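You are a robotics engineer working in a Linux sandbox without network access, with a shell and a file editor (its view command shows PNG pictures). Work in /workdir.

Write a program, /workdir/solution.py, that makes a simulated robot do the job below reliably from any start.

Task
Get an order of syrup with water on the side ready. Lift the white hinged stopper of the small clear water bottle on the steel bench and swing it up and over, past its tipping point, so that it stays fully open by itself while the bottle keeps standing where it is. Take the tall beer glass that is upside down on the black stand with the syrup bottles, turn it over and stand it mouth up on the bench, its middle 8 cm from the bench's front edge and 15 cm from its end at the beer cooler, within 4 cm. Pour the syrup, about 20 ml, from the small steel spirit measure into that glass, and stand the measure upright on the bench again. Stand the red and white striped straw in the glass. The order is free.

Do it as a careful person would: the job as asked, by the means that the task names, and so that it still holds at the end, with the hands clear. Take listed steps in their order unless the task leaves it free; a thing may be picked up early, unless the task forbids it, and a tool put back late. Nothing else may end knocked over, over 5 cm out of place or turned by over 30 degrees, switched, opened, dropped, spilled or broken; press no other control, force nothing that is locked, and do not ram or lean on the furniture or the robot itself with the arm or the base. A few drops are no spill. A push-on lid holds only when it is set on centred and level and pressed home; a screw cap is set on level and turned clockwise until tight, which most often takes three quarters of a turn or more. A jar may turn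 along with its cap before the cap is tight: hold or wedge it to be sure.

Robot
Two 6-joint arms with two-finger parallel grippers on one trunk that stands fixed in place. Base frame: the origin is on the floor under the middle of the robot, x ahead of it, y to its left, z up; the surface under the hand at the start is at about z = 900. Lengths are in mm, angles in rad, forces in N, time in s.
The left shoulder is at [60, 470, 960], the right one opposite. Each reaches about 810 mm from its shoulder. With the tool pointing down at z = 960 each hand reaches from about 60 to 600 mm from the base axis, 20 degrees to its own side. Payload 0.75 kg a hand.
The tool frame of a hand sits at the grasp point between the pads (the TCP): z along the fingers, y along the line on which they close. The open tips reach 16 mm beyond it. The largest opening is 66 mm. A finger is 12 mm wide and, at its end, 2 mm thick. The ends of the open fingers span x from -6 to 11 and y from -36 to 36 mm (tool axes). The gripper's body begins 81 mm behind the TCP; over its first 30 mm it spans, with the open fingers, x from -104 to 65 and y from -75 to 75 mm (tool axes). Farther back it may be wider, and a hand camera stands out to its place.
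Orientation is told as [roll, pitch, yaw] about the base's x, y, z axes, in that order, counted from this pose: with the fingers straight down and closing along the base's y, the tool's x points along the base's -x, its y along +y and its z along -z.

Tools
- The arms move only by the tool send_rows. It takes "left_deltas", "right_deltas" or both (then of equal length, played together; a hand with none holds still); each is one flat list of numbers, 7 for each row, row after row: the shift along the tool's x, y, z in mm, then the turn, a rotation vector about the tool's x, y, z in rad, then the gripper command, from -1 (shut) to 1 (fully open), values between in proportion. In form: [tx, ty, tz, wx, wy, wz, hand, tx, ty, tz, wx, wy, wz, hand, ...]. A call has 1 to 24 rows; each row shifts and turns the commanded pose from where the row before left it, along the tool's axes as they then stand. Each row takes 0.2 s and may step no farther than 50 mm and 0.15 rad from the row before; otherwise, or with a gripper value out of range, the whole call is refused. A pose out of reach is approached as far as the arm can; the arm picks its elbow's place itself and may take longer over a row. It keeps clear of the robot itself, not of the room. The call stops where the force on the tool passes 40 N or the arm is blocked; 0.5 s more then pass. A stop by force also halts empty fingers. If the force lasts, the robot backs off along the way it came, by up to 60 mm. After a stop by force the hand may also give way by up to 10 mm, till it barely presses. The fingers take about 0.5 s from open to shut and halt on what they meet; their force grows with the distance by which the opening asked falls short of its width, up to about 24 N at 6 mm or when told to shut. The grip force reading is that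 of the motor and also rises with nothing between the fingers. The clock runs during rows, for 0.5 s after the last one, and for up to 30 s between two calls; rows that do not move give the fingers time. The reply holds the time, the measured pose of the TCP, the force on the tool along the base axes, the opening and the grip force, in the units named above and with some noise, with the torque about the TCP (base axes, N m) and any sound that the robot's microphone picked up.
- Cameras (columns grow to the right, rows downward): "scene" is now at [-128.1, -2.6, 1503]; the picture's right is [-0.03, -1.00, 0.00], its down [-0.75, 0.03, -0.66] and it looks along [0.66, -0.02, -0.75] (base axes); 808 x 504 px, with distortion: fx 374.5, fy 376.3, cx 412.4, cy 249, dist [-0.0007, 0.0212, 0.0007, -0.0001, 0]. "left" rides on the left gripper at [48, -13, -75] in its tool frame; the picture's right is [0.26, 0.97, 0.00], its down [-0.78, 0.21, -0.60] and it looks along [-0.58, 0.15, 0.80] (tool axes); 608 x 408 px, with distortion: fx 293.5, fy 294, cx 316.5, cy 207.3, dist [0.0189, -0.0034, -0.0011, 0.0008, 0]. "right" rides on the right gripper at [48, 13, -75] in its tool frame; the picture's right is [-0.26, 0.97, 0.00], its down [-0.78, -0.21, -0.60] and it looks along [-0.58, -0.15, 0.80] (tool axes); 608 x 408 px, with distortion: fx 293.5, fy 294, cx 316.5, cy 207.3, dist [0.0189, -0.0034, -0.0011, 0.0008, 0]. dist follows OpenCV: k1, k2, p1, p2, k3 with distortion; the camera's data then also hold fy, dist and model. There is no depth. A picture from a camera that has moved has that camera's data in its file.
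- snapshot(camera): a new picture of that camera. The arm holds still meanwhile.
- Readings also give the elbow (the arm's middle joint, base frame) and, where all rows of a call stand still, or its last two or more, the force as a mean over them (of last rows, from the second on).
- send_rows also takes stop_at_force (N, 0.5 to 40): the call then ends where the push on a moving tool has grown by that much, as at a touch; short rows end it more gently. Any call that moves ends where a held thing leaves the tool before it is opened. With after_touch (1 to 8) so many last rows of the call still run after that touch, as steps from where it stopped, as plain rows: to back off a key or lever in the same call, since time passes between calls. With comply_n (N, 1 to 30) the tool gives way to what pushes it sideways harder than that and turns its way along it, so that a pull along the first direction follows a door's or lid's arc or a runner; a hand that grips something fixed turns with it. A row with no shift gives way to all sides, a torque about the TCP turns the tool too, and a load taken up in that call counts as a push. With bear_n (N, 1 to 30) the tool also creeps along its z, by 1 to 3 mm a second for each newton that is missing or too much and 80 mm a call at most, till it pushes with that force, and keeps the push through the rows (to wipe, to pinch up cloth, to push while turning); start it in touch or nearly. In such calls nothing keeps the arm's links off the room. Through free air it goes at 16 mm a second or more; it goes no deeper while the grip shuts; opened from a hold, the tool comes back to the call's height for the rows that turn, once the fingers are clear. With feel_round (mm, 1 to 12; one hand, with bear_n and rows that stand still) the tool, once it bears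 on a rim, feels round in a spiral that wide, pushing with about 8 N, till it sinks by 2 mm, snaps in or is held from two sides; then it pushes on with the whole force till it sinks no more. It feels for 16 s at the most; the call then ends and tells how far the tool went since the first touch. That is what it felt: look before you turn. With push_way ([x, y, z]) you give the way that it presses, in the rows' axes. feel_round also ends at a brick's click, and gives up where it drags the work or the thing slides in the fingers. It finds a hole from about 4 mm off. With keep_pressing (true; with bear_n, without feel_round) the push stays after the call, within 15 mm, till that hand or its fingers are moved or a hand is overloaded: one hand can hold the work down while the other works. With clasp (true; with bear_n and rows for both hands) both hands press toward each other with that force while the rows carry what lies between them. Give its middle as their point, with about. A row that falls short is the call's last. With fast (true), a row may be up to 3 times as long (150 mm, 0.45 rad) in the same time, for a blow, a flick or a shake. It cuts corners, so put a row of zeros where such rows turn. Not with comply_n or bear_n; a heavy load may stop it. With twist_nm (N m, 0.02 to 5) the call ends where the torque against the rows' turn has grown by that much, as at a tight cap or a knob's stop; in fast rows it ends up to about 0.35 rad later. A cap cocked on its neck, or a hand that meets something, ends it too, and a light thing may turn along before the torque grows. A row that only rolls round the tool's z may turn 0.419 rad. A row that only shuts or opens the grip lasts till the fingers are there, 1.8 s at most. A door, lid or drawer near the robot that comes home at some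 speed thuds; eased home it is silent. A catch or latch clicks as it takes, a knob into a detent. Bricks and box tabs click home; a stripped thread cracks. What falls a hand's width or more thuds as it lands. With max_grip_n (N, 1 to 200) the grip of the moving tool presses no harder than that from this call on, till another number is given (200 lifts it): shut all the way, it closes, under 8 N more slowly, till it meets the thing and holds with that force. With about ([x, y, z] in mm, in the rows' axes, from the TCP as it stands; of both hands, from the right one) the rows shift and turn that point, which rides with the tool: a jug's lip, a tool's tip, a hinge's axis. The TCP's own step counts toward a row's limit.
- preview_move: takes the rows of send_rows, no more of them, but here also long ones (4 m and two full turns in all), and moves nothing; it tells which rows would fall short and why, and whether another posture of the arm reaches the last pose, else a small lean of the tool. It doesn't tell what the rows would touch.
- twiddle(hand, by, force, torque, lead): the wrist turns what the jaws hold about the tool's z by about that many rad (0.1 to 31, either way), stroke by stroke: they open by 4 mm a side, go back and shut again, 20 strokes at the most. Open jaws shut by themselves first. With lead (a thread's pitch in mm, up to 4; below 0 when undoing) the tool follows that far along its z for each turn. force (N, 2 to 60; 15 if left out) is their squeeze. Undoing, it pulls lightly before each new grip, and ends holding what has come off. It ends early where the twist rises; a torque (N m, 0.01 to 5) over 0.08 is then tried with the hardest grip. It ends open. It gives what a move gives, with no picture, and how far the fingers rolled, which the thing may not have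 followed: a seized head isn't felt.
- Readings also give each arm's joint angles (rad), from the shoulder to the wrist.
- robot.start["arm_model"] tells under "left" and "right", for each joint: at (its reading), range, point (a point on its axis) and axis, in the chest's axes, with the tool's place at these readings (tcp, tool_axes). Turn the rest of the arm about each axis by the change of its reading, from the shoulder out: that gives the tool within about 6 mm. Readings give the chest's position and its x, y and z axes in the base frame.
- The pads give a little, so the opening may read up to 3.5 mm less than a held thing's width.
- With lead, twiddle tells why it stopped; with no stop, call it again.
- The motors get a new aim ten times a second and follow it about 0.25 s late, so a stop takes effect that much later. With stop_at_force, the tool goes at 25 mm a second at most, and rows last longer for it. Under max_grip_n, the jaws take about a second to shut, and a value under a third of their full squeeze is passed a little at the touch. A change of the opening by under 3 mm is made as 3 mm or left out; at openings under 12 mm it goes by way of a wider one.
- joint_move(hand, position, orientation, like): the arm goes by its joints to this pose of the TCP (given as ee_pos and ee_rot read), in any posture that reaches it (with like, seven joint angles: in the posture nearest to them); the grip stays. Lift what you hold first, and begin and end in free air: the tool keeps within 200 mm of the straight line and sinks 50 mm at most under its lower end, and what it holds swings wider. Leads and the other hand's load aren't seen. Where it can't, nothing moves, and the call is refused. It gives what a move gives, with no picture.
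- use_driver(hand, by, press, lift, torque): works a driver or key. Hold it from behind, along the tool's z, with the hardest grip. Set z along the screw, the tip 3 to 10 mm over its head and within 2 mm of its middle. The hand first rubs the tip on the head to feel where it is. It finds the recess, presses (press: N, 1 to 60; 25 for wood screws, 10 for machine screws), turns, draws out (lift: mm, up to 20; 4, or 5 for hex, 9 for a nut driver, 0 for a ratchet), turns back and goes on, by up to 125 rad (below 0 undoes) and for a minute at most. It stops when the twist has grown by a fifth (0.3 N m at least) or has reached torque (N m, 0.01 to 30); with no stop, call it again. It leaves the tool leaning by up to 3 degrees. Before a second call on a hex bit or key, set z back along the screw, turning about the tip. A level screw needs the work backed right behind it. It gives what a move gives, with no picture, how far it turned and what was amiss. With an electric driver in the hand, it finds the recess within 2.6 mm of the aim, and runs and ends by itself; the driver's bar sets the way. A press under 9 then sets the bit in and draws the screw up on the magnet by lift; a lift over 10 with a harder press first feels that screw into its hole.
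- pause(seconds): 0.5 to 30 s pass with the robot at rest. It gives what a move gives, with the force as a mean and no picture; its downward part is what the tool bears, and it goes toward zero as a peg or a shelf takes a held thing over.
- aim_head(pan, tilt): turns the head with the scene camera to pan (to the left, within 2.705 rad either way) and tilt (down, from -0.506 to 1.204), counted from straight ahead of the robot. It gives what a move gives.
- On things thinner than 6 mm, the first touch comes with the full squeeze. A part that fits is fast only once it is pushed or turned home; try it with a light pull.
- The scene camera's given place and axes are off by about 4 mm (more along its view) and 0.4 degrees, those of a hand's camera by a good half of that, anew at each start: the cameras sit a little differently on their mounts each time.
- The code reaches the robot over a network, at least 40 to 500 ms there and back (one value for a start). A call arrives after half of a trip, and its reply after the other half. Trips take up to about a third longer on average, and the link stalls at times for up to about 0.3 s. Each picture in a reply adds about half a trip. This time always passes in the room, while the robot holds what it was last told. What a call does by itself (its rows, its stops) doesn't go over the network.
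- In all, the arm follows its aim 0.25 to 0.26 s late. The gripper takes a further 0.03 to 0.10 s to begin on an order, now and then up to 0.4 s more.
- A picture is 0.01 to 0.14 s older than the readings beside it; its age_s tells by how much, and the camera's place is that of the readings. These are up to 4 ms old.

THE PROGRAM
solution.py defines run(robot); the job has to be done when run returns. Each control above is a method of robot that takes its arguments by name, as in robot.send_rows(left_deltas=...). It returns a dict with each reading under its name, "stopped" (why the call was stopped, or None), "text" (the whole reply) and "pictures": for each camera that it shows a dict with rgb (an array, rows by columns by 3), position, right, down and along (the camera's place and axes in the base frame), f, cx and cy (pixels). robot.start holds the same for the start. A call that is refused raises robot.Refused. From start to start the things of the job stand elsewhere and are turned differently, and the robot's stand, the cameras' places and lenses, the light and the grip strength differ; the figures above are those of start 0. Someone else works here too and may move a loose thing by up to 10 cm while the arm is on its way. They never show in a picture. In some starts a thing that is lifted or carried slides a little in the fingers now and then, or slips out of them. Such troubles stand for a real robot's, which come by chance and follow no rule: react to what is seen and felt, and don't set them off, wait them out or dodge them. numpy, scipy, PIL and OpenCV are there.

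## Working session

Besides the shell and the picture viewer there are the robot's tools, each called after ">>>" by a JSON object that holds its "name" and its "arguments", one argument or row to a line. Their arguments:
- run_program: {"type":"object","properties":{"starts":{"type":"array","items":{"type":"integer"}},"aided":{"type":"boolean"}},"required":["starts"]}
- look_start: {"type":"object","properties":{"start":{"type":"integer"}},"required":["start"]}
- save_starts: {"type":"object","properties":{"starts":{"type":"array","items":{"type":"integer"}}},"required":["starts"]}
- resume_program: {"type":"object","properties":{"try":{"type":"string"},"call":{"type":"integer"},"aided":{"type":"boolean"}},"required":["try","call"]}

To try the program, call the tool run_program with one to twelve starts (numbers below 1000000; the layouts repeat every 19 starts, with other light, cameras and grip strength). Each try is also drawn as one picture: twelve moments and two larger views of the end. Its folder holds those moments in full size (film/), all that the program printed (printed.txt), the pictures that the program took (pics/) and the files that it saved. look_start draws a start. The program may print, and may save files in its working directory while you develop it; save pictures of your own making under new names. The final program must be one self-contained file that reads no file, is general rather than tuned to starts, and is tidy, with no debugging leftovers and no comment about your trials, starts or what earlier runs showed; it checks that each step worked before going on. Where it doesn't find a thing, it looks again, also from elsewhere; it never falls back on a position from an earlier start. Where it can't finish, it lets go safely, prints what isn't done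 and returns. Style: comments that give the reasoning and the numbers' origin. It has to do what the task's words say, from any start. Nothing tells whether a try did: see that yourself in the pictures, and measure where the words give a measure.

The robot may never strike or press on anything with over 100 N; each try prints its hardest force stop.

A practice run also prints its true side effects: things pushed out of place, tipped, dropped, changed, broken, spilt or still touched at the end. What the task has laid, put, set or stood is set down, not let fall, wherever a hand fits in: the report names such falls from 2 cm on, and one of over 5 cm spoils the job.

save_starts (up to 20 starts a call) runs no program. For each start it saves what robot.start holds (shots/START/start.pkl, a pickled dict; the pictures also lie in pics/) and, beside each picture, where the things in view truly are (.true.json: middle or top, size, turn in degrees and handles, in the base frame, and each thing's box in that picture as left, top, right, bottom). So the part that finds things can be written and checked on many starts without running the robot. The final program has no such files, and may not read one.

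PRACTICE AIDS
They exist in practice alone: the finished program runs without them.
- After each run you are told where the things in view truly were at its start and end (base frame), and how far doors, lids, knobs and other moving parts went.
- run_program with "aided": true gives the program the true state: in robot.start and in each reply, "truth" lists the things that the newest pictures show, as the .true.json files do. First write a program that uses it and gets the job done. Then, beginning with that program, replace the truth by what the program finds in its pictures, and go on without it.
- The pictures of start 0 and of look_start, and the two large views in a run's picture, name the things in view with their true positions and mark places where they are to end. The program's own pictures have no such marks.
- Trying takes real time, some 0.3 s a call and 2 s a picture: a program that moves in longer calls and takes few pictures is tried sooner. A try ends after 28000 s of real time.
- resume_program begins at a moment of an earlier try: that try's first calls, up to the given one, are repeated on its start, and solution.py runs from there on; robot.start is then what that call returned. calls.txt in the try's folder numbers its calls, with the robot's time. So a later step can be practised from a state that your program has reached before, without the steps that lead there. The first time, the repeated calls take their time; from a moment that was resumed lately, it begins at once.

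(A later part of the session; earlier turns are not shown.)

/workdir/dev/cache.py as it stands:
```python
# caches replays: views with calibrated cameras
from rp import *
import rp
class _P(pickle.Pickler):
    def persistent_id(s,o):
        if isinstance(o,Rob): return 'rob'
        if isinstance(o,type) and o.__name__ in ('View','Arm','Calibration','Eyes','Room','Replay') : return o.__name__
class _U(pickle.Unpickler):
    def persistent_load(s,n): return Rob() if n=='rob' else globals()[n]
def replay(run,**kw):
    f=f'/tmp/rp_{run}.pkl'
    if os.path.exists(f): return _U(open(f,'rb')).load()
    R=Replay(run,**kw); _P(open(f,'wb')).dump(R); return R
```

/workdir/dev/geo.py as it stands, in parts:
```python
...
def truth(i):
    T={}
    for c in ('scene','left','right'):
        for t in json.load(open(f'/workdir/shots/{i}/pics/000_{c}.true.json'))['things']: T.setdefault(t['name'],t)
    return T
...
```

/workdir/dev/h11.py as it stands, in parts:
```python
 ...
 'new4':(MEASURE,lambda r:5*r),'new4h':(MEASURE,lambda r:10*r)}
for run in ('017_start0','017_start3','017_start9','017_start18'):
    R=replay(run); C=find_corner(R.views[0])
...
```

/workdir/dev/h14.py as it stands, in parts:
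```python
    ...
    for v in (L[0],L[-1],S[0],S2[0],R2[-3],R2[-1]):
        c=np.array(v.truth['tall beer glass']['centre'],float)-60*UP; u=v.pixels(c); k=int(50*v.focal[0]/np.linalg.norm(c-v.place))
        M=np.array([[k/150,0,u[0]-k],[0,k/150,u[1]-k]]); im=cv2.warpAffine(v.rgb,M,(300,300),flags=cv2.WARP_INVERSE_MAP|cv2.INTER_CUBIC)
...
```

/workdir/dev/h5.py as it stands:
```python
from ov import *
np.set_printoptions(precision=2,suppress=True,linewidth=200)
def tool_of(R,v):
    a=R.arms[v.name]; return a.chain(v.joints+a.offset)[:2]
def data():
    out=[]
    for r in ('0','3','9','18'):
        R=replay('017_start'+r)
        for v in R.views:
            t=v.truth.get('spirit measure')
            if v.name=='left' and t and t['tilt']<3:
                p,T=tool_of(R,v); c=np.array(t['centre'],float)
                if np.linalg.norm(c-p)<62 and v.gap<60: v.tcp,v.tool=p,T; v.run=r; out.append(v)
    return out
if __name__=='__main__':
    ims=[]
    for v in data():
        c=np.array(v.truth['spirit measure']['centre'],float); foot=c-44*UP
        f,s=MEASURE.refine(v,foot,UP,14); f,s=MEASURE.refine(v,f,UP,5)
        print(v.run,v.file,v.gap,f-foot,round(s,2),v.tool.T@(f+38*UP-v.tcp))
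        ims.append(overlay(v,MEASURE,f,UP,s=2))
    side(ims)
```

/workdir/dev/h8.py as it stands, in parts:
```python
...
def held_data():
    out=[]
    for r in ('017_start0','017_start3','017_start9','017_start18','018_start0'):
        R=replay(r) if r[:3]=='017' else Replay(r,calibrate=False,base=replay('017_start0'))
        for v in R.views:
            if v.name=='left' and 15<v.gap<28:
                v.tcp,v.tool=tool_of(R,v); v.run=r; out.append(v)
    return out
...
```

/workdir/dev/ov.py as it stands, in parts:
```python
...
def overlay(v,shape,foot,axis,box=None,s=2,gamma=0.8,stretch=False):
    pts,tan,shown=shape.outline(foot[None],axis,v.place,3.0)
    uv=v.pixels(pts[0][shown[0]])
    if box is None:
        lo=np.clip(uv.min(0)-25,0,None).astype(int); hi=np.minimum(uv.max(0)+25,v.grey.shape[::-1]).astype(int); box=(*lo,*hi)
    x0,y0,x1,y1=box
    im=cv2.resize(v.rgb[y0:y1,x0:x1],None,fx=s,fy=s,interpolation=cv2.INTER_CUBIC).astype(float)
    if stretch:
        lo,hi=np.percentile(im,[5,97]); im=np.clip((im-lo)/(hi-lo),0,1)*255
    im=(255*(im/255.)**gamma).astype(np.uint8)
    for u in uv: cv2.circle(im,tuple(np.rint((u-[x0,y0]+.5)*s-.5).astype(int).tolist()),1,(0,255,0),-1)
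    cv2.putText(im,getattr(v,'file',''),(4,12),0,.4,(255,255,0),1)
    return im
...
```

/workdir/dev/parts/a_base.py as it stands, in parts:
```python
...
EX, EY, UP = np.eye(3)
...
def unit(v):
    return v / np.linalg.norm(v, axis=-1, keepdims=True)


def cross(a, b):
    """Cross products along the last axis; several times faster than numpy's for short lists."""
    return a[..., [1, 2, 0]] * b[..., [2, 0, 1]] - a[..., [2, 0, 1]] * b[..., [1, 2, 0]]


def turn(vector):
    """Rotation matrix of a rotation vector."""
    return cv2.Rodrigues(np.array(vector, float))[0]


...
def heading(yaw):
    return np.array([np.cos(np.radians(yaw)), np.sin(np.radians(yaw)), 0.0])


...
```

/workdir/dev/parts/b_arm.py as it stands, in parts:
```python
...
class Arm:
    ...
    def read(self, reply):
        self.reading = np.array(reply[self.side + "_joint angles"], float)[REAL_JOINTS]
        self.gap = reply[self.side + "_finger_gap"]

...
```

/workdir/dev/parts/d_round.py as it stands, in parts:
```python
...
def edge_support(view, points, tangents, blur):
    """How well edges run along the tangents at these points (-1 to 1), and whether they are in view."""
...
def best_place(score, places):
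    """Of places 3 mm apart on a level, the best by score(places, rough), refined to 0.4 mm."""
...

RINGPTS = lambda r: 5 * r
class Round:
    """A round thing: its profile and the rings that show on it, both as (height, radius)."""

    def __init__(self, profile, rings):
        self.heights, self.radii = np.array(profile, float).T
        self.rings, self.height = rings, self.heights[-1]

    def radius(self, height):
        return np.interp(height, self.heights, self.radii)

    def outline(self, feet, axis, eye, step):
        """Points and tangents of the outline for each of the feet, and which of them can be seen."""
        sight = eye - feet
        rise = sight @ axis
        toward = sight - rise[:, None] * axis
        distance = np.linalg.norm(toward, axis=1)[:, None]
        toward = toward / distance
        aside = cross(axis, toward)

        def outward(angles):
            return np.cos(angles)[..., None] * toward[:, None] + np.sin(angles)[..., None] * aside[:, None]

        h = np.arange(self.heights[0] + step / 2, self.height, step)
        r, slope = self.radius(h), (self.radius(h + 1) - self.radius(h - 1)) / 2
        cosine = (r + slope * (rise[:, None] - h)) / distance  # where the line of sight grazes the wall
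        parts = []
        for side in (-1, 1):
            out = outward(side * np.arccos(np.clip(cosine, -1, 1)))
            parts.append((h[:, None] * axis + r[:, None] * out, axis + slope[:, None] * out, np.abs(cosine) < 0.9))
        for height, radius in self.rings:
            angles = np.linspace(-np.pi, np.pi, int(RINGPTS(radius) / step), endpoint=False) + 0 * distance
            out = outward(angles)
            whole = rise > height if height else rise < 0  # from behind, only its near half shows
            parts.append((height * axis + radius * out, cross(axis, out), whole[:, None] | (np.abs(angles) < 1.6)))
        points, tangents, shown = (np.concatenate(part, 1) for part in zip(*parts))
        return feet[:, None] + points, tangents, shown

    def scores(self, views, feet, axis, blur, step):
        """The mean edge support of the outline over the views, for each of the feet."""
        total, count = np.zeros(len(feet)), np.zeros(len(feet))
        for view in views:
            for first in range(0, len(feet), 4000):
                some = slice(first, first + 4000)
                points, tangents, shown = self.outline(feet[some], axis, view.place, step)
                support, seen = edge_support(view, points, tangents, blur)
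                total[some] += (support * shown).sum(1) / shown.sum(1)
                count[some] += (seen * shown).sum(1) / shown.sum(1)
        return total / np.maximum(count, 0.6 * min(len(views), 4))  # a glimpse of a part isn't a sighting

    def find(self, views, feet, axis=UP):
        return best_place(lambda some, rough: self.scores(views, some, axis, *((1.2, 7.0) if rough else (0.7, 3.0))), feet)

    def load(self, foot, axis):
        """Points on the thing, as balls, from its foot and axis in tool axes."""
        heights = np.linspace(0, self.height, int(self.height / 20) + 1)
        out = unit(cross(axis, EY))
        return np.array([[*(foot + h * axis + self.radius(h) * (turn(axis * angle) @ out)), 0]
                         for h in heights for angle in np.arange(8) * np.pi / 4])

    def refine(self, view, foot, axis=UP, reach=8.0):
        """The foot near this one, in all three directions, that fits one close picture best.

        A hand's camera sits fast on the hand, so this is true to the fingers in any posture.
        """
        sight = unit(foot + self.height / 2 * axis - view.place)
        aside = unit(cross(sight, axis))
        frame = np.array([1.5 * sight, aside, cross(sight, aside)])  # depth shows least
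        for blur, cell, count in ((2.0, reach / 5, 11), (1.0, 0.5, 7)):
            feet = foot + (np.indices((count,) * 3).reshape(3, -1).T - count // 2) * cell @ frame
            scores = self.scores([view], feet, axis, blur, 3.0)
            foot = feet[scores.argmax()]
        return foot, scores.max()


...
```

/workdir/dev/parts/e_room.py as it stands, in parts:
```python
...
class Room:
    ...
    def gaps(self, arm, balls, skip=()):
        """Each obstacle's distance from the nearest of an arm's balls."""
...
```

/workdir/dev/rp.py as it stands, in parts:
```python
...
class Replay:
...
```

View /workdir/pics/a.png

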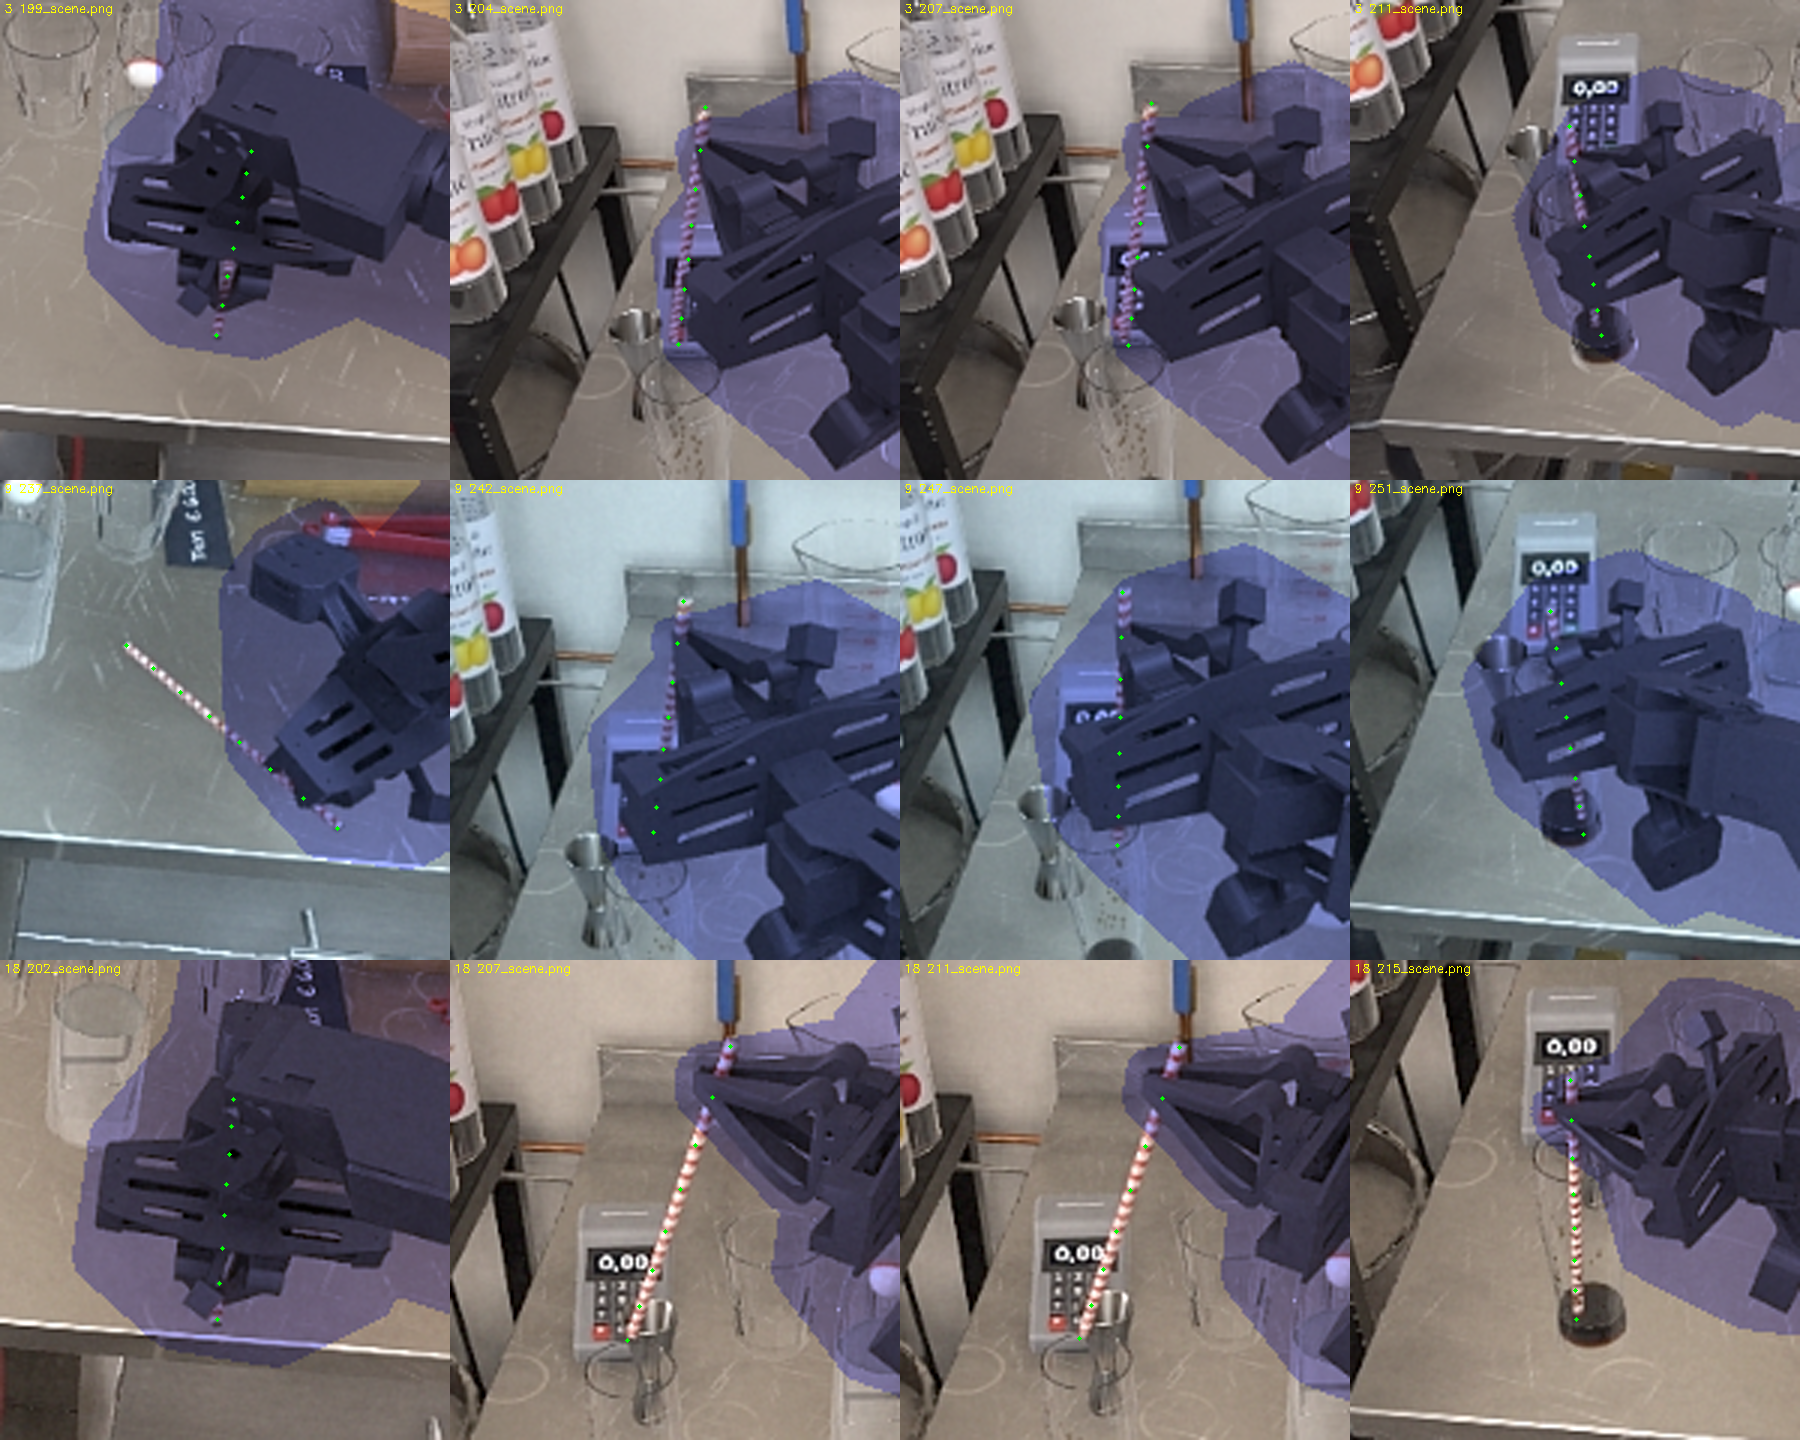

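```bash
cd /workdir/dev
python3 - <<'E'
f='parts/d_round.py'; s=open(f).read()
a=s.index("RINGPTS = lambda")
s=s[:a]+'''class Round:
    """A round thing: its profile and the rings that show on it, both as (height, radius).

    It is held at the height grip, and the fingers' opening then lies within gaps. Fine rings show
    only from close by.
    """

    def __init__(self, name, profile, grip, gaps, rings=(), fine_rings=()):
        self.name, self.grip, self.gaps, self.rings, self.fine_rings = name, grip, gaps, rings, fine_rings
        self.heights, self.radii = np.array(profile, float).T
        self.height = self.heights[-1]

    def radius(self, height):
        return np.interp(height, self.heights, self.radii)

    def outline(self, feet, axis, eye, step, close):
        """Points and tangents of the outline for each of the feet, and which of them can be seen."""
        sight = eye - feet
        rise = sight @ axis
        toward = sight - rise[:, None] * axis
        distance = np.linalg.norm(toward, axis=1)[:, None]
        toward = toward / distance
        aside = cross(axis, toward)

        def outward(angles):
            return np.cos(angles)[..., None] * toward[:, None] + np.sin(angles)[..., None] * aside[:, None]

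        h = np.arange(self.heights[0] + step / 2, self.height, step)
        r, slope = self.radius(h), (self.radius(h + 1) - self.radius(h - 1)) / 2
        cosine = (r + slope * (rise[:, None] - h)) / distance  # where the line of sight grazes the wall
        parts = []
        for side in (-1, 1):
            out = outward(side * np.arccos(np.clip(cosine, -1, 1)))
            parts.append((h[:, None] * axis + r[:, None] * out, axis + slope[:, None] * out, np.abs(cosine) < 0.9))
        for height, radius in self.rings + self.fine_rings * close:
            # From close by, reflections streak the walls lengthwise, so the rings count for more.
            count = int((220 if close else 5 * radius) / step)
            angles = np.linspace(-np.pi, np.pi, count, endpoint=False) + 0 * distance
            out = outward(angles)
            whole = rise > height if height else rise < 0  # from behind, only its near half shows
            whole &= (height, radius) in self.rings
            parts.append((height * axis + radius * out, cross(axis, out), whole[:, None] | (np.abs(angles) < 1.6)))
        points, tangents, shown = (np.concatenate(part, 1) for part in zip(*parts))
        return feet[:, None] + points, tangents, shown

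    def scores(self, views, feet, axis, blur, step=3.0, close=False):
        """The mean edge support of the outline over the views, for each of the feet."""
        total, count = np.zeros(len(feet)), np.zeros(len(feet))
        for view in views:
            for first in range(0, len(feet), 4000):
                some = slice(first, first + 4000)
                points, tangents, shown = self.outline(feet[some], axis, view.place, step, close)
                support, seen = edge_support(view, points, tangents, blur)
                total[some] += (support * shown).sum(1) / shown.sum(1)
                count[some] += (seen * shown).sum(1) / shown.sum(1)
        return total / np.maximum(count, 0.6 * min(len(views), 4))  # a glimpse of a part isn't a sighting

    def find(self, views, feet, axis=UP):
        return best_place(lambda some, rough: self.scores(views, some, axis, *((1.2, 7.0) if rough else (0.7,))), feet)

    def refine(self, view, foot, axis):
        """The foot within 10 of this one, in all three directions, that fits a close picture best.

        A hand's camera sits fast on the hand, so this is true to the fingers in any posture.
        """
        sight = unit(foot + self.height / 2 * axis - view.place)
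        aside = unit(cross(sight, axis))
        frame = np.array([1.5 * sight, aside, cross(sight, aside)])  # depth shows least
        for blur, cell, count in ((2.0, 1.25, 17), (1.0, 0.5, 7)):
            feet = foot + (np.indices((count,) * 3).reshape(3, -1).T - count // 2) * cell @ frame
            scores = self.scores([view], feet, axis, blur, close=True)
            foot = feet[scores.argmax()]
        return foot, scores.max()

    def in_hand(self, view, pose, foot, axis):
        """Its foot and axis in tool axes, near these, from a picture by the hand that holds it.

        Between flat pads it can shift along x and z and turn about y. Some shifts and turns
        together look much alike, so each mm and each degree of change has to earn 0.003.
        """
        (tcp, tool), held = pose, foot + self.grip * axis

        def placed(shifts, angle):
            now = turn(np.radians(angle) * EY) @ axis
            return held + shifts - self.grip * now, now

        def merits(shifts, angle, blur):
            feet, now = placed(shifts, angle)
            return (self.scores([view], tcp + feet @ tool.T, tool @ now, blur, close=True)
                    - 0.003 * (np.linalg.norm(shifts, axis=1) + abs(angle)))

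        grid = np.array([(x, 0, z) for x in range(-20, 21) for z in range(-14, 15, 2)], float)
        rough = [(found.max(), *grid[found.argmax()], angle)
                 for angle in np.arange(-39, 40, 3.0) for found in [merits(grid, angle, 2.0)]]
        fits = [climb(lambda v: merits(v[None, :3], v[3], 1.0)[0] - 0.02 * v[1] ** 2, start[1:], [0.5, 0.5, 1.5, 2])
                for start in sorted(rough)[-5:]]
        best = max(fits, key=lambda fit: fit[1])[0]
        return placed(best[:3] * [1, 0, 1], best[3])

    def load(self, foot, axis):
        """Points on the thing, as balls, from its foot and axis in tool axes."""
        heights = np.linspace(0, self.height, int(self.height / 20) + 1)
        out = unit(cross(axis, EY))
        return np.array([[*(foot + h * axis + self.radius(h) * (turn(axis * angle) @ out)), 0]
                         for h in heights for angle in np.arange(8) * np.pi / 4])


# Measured in close pictures. The glass is held where it is slim and straight, near its centre of
# mass; its rings are the foot, the floor and the mouth. The measure is held by its waist.
GLASS_FLOOR = 12.0
GLASS = Round("glass", [(0, 25.3), (15, 24.3), (35, 23.3), (55, 23.7), (73, 25.3), (88, 26.8), (105, 28.4),
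                        (120, 29.5), (140, 29), (158, 27.5)], grip=58.0, gaps=(41, 55),
              rings=((0, 24), (GLASS_FLOOR, 22.6), (158, 27.5)))
MEASURE = Round("measure", [(0, 18.8), (36.5, 8.6), (88, 21.5)], grip=36.5, gaps=(14, 32),
                rings=((0, 18.8), (88, 21.4)), fine_rings=((36.2, 8.7), (85.2, 20.7)))
'''
s=s.replace('''class Round:''','''def climb(score, start, steps):
    """The values near start with the highest score, and that score."""
    simplex = np.vstack([start, start + np.diag(steps)])
    fit = minimize(lambda values: -score(values), start, method="Nelder-Mead",
                   options={"initial_simplex": simplex, "xatol": 0.05, "fatol": 1e-3})
    return fit.x, -fit.fun


class Round:''')
open(f,'w').write(s)
s=open('ov.py').read().replace("v.place,3.0)","v.place,3.0,True)"); open('ov.py','w').write(s)
E
cat > h16.py <<'E'
from h5 import *
def held_data():
    out=[]
    for r in ('017_start0','017_start3','017_start9','017_start18','018_start0'):
        R=replay(r) if r[:3]=='017' else Replay(r,calibrate=False,base=replay('017_start0'))
        for v in R.views:
            if v.name=='left': v.tcp,v.tool=tool_of(R,v); v.run=r; out.append(v)
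    return out
if __name__=='__main__':
  D=held_data(); rng=np.random.default_rng(0); last=None
  for v in D:
    for th,nm,h in ((MEASURE,'spirit measure',44),(GLASS,'tall beer glass',79)):
        t=v.truth.get(nm)
        if not t: continue
        ax=UP if t['tilt']<90 else -UP; foot=np.array(t['centre'],float)-h*ax
        loc=v.tool.T@(foot+th.grip*ax-v.tcp)
        if v.gap>50 and 35<loc[2]<100 and np.hypot(*loc[:2])<20 and t['tilt'] in (0,1,179,180):
            f,s=th.refine(v,foot,ax); f,s=th.refine(v,f,ax); res=[]
            for k in range(4):
                a=th.refine(v,f+rng.uniform(-6,6,3),ax); res.append('%.1f'%np.linalg.norm(a[0]-f))
            bad=[]
            for d in (15,20,25,30,40,60,90):
                r=[th.refine(v,f+d*heading(y),ax) for y in range(0,360,60)]
                bad.append(max([b for a,b in r if np.linalg.norm(a-f)>5],default=0))
            print(v.run,v.file,th.name,'true %.2f'%s,v.tool.T@(f+th.grip*ax-v.tcp),'z %.1f'%f[2],res,'false',np.array(bad),flush=True)
E
python3 h16.py | grep -v match
```

```text
017_start0 087_left.png measure true 0.49 [ 5.73 -4.26 79.88] z 902.0 ['0.5', '1.0', '0.4', '0.3'] false [0.   0.29 0.38 0.38 0.36 0.27 0.26]
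017_start0 091_left.png measure true 0.48 [-1.15 -2.13 47.32] z 902.1 ['0.4', '0.1', '0.5', '0.4'] false [0.26 0.26 0.3  0.28 0.26 0.26 0.22]
017_start0 123_left.png glass true 0.54 [-4.13  4.28 65.87] z 1060.8 ['0.4', '0.5', '0.2', '1.6'] false [0.29 0.44 0.48 0.43 0.29 0.21 0.38]
017_start0 147_left.png glass true 0.23 [-1.94  1.44 96.08] z 899.4 ['4.2', '3.9', '4.4', '3.9'] false [0.2  0.1  0.22 0.2  0.19 0.15 0.14]
017_start3 088_left.png glass true 0.61 [ 0.43  1.31 66.25] z 1056.8 ['0.1', '0.4', '0.6', '0.4'] false [0.36 0.33 0.54 0.45 0.3  0.27 0.22]
017_start3 114_left.png glass true 0.25 [-1.75 -0.18 93.29] z 899.2 ['0.1', '0.4', '0.4', '0.5'] false [0.21 0.09 0.23 0.21 0.19 0.16 0.16]
017_start3 127_left.png measure true 0.38 [ 2.43 -0.31 74.91] z 899.3 ['0.5', '0.4', '0.5', '0.5'] false [0.24 0.24 0.34 0.27 0.27 0.27 0.23]
017_start3 134_left.png measure true 0.42 [ 4.24  0.09 52.87] z 899.0 ['0.5', '0.3', '0.1', '0.4'] false [0.23 0.23 0.25 0.26 0.24 0.23 0.21]
017_start3 169_left.png measure true 0.35 [ 6.31 -1.24 73.19] z 898.9 ['0.7', '1.0', '0.2', '0.7'] false [0.26 0.27 0.33 0.31 0.31 0.31 0.23]
017_start9 095_left.png measure true 0.56 [ 1.16  0.75 76.99] z 899.3 ['0.3', '0.3', '0.3', '0.5'] false [0.31 0.24 0.41 0.41 0.39 0.2  0.28]
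017_start9 102_left.png measure true 0.53 [ 2.29 -1.29 51.19] z 899.6 ['0.4', '0.4', '0.6', '0.9'] false [0.27 0.28 0.27 0.27 0.26 0.27 0.18]
017_start9 120_left.png measure true 0.41 [ 3.13  1.47 69.55] z 900.5 ['0.2', '0.5', '0.4', '0.6'] false [0.   0.2  0.3  0.28 0.24 0.26 0.18]
017_start9 131_left.png glass true 0.62 [-0.39 -0.21 64.02] z 1057.5 ['0.1', '1.1', '0.4', '0.3'] false [0.28 0.47 0.53 0.44 0.31 0.28 0.25]
017_start9 155_left.png glass true 0.27 [-5.43 -3.29 92.91] z 899.9 ['0.6', '2.5', '0.4', '0.1'] false [0.21 0.14 0.24 0.22 0.17 0.15 0.13]
017_start9 169_left.png measure true 0.47 [ 2.   -2.23 76.74] z 899.8 ['0.1', '0.2', '0.3', '0.7'] false [0.25 0.25 0.32 0.27 0.25 0.27 0.28]
017_start9 172_left.png measure true 0.46 [ 2.06 -1.02 51.11] z 899.6 ['0.9', '0.3', '0.2', '0.4'] false [0.17 0.17 0.25 0.23 0.19 0.22 0.15]
017_start9 212_left.png measure true 0.46 [-4.22  0.89 68.58] z 900.4 ['0.2', '0.3', '0.3', '0.2'] false [0.23 0.23 0.26 0.25 0.21 0.25 0.2 ]
017_start18 094_left.png glass true 0.68 [ 1.74 -0.8  62.47] z 1056.8 ['0.4', '0.6', '0.7', '0.4'] false [0.43 0.48 0.63 0.54 0.33 0.29 0.24]
017_start18 116_left.png glass true 0.24 [-12.03  -0.15 100.22] z 893.4 ['0.2', '0.3', '8.2', '7.6'] false [0.23 0.24 0.25 0.21 0.19 0.17 0.13]
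017_start18 132_left.png measure true 0.51 [-3.07  3.26 71.08] z 899.3 ['0.2', '0.2', '0.5', '0.5'] false [0.29 0.27 0.42 0.33 0.28 0.22 0.27]
017_start18 138_left.png measure true 0.52 [ 3.64  2.9  48.71] z 898.8 ['0.6', '0.3', '0.3', '0.5'] false [0.   0.19 0.35 0.29 0.2  0.17 0.18]
017_start18 176_left.png measure true 0.51 [ 4.59  3.05 68.98] z 899.4 ['0.8', '0.6', '0.7', '0.5'] false [0.31 0.31 0.45 0.39 0.29 0.24 0.21]
```

```bash
cd /workdir/dev; wc -l parts/*.py; cat build.py
```

```text
  117 parts/a_base.py
  294 parts/b_arm.py
  165 parts/c_calib.py
   23 parts/d_find.py
  163 parts/d_round.py
   60 parts/d_stopper.py
   62 parts/d_straw.py
  109 parts/e_room.py
   30 parts/e_room_eyes.py
  122 parts/f_job.py
   67 parts/g_stopper.py
   60 parts/h_glass.py
  141 parts/i_syrup.py
  119 parts/j_straw.py
 1532 total
# usage: build.py [--final] [dev-tail.py ...]  -> writes /workdir/solution.py
import glob,sys
args=sys.argv[1:]
src=''.join(open(f).read() for f in sorted(glob.glob('/workdir/dev/parts/*.py')))
if '--final' in args:
    args.remove('--final'); src=''.join(l for l in src.splitlines(True) if not l.rstrip().endswith('#D'))
for f in args: src+='\n\n'+open(f).read()
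open('/workdir/solution.py','w').write(src)
compile(src,'solution','exec'); print(len(src.splitlines()),'lines')
```

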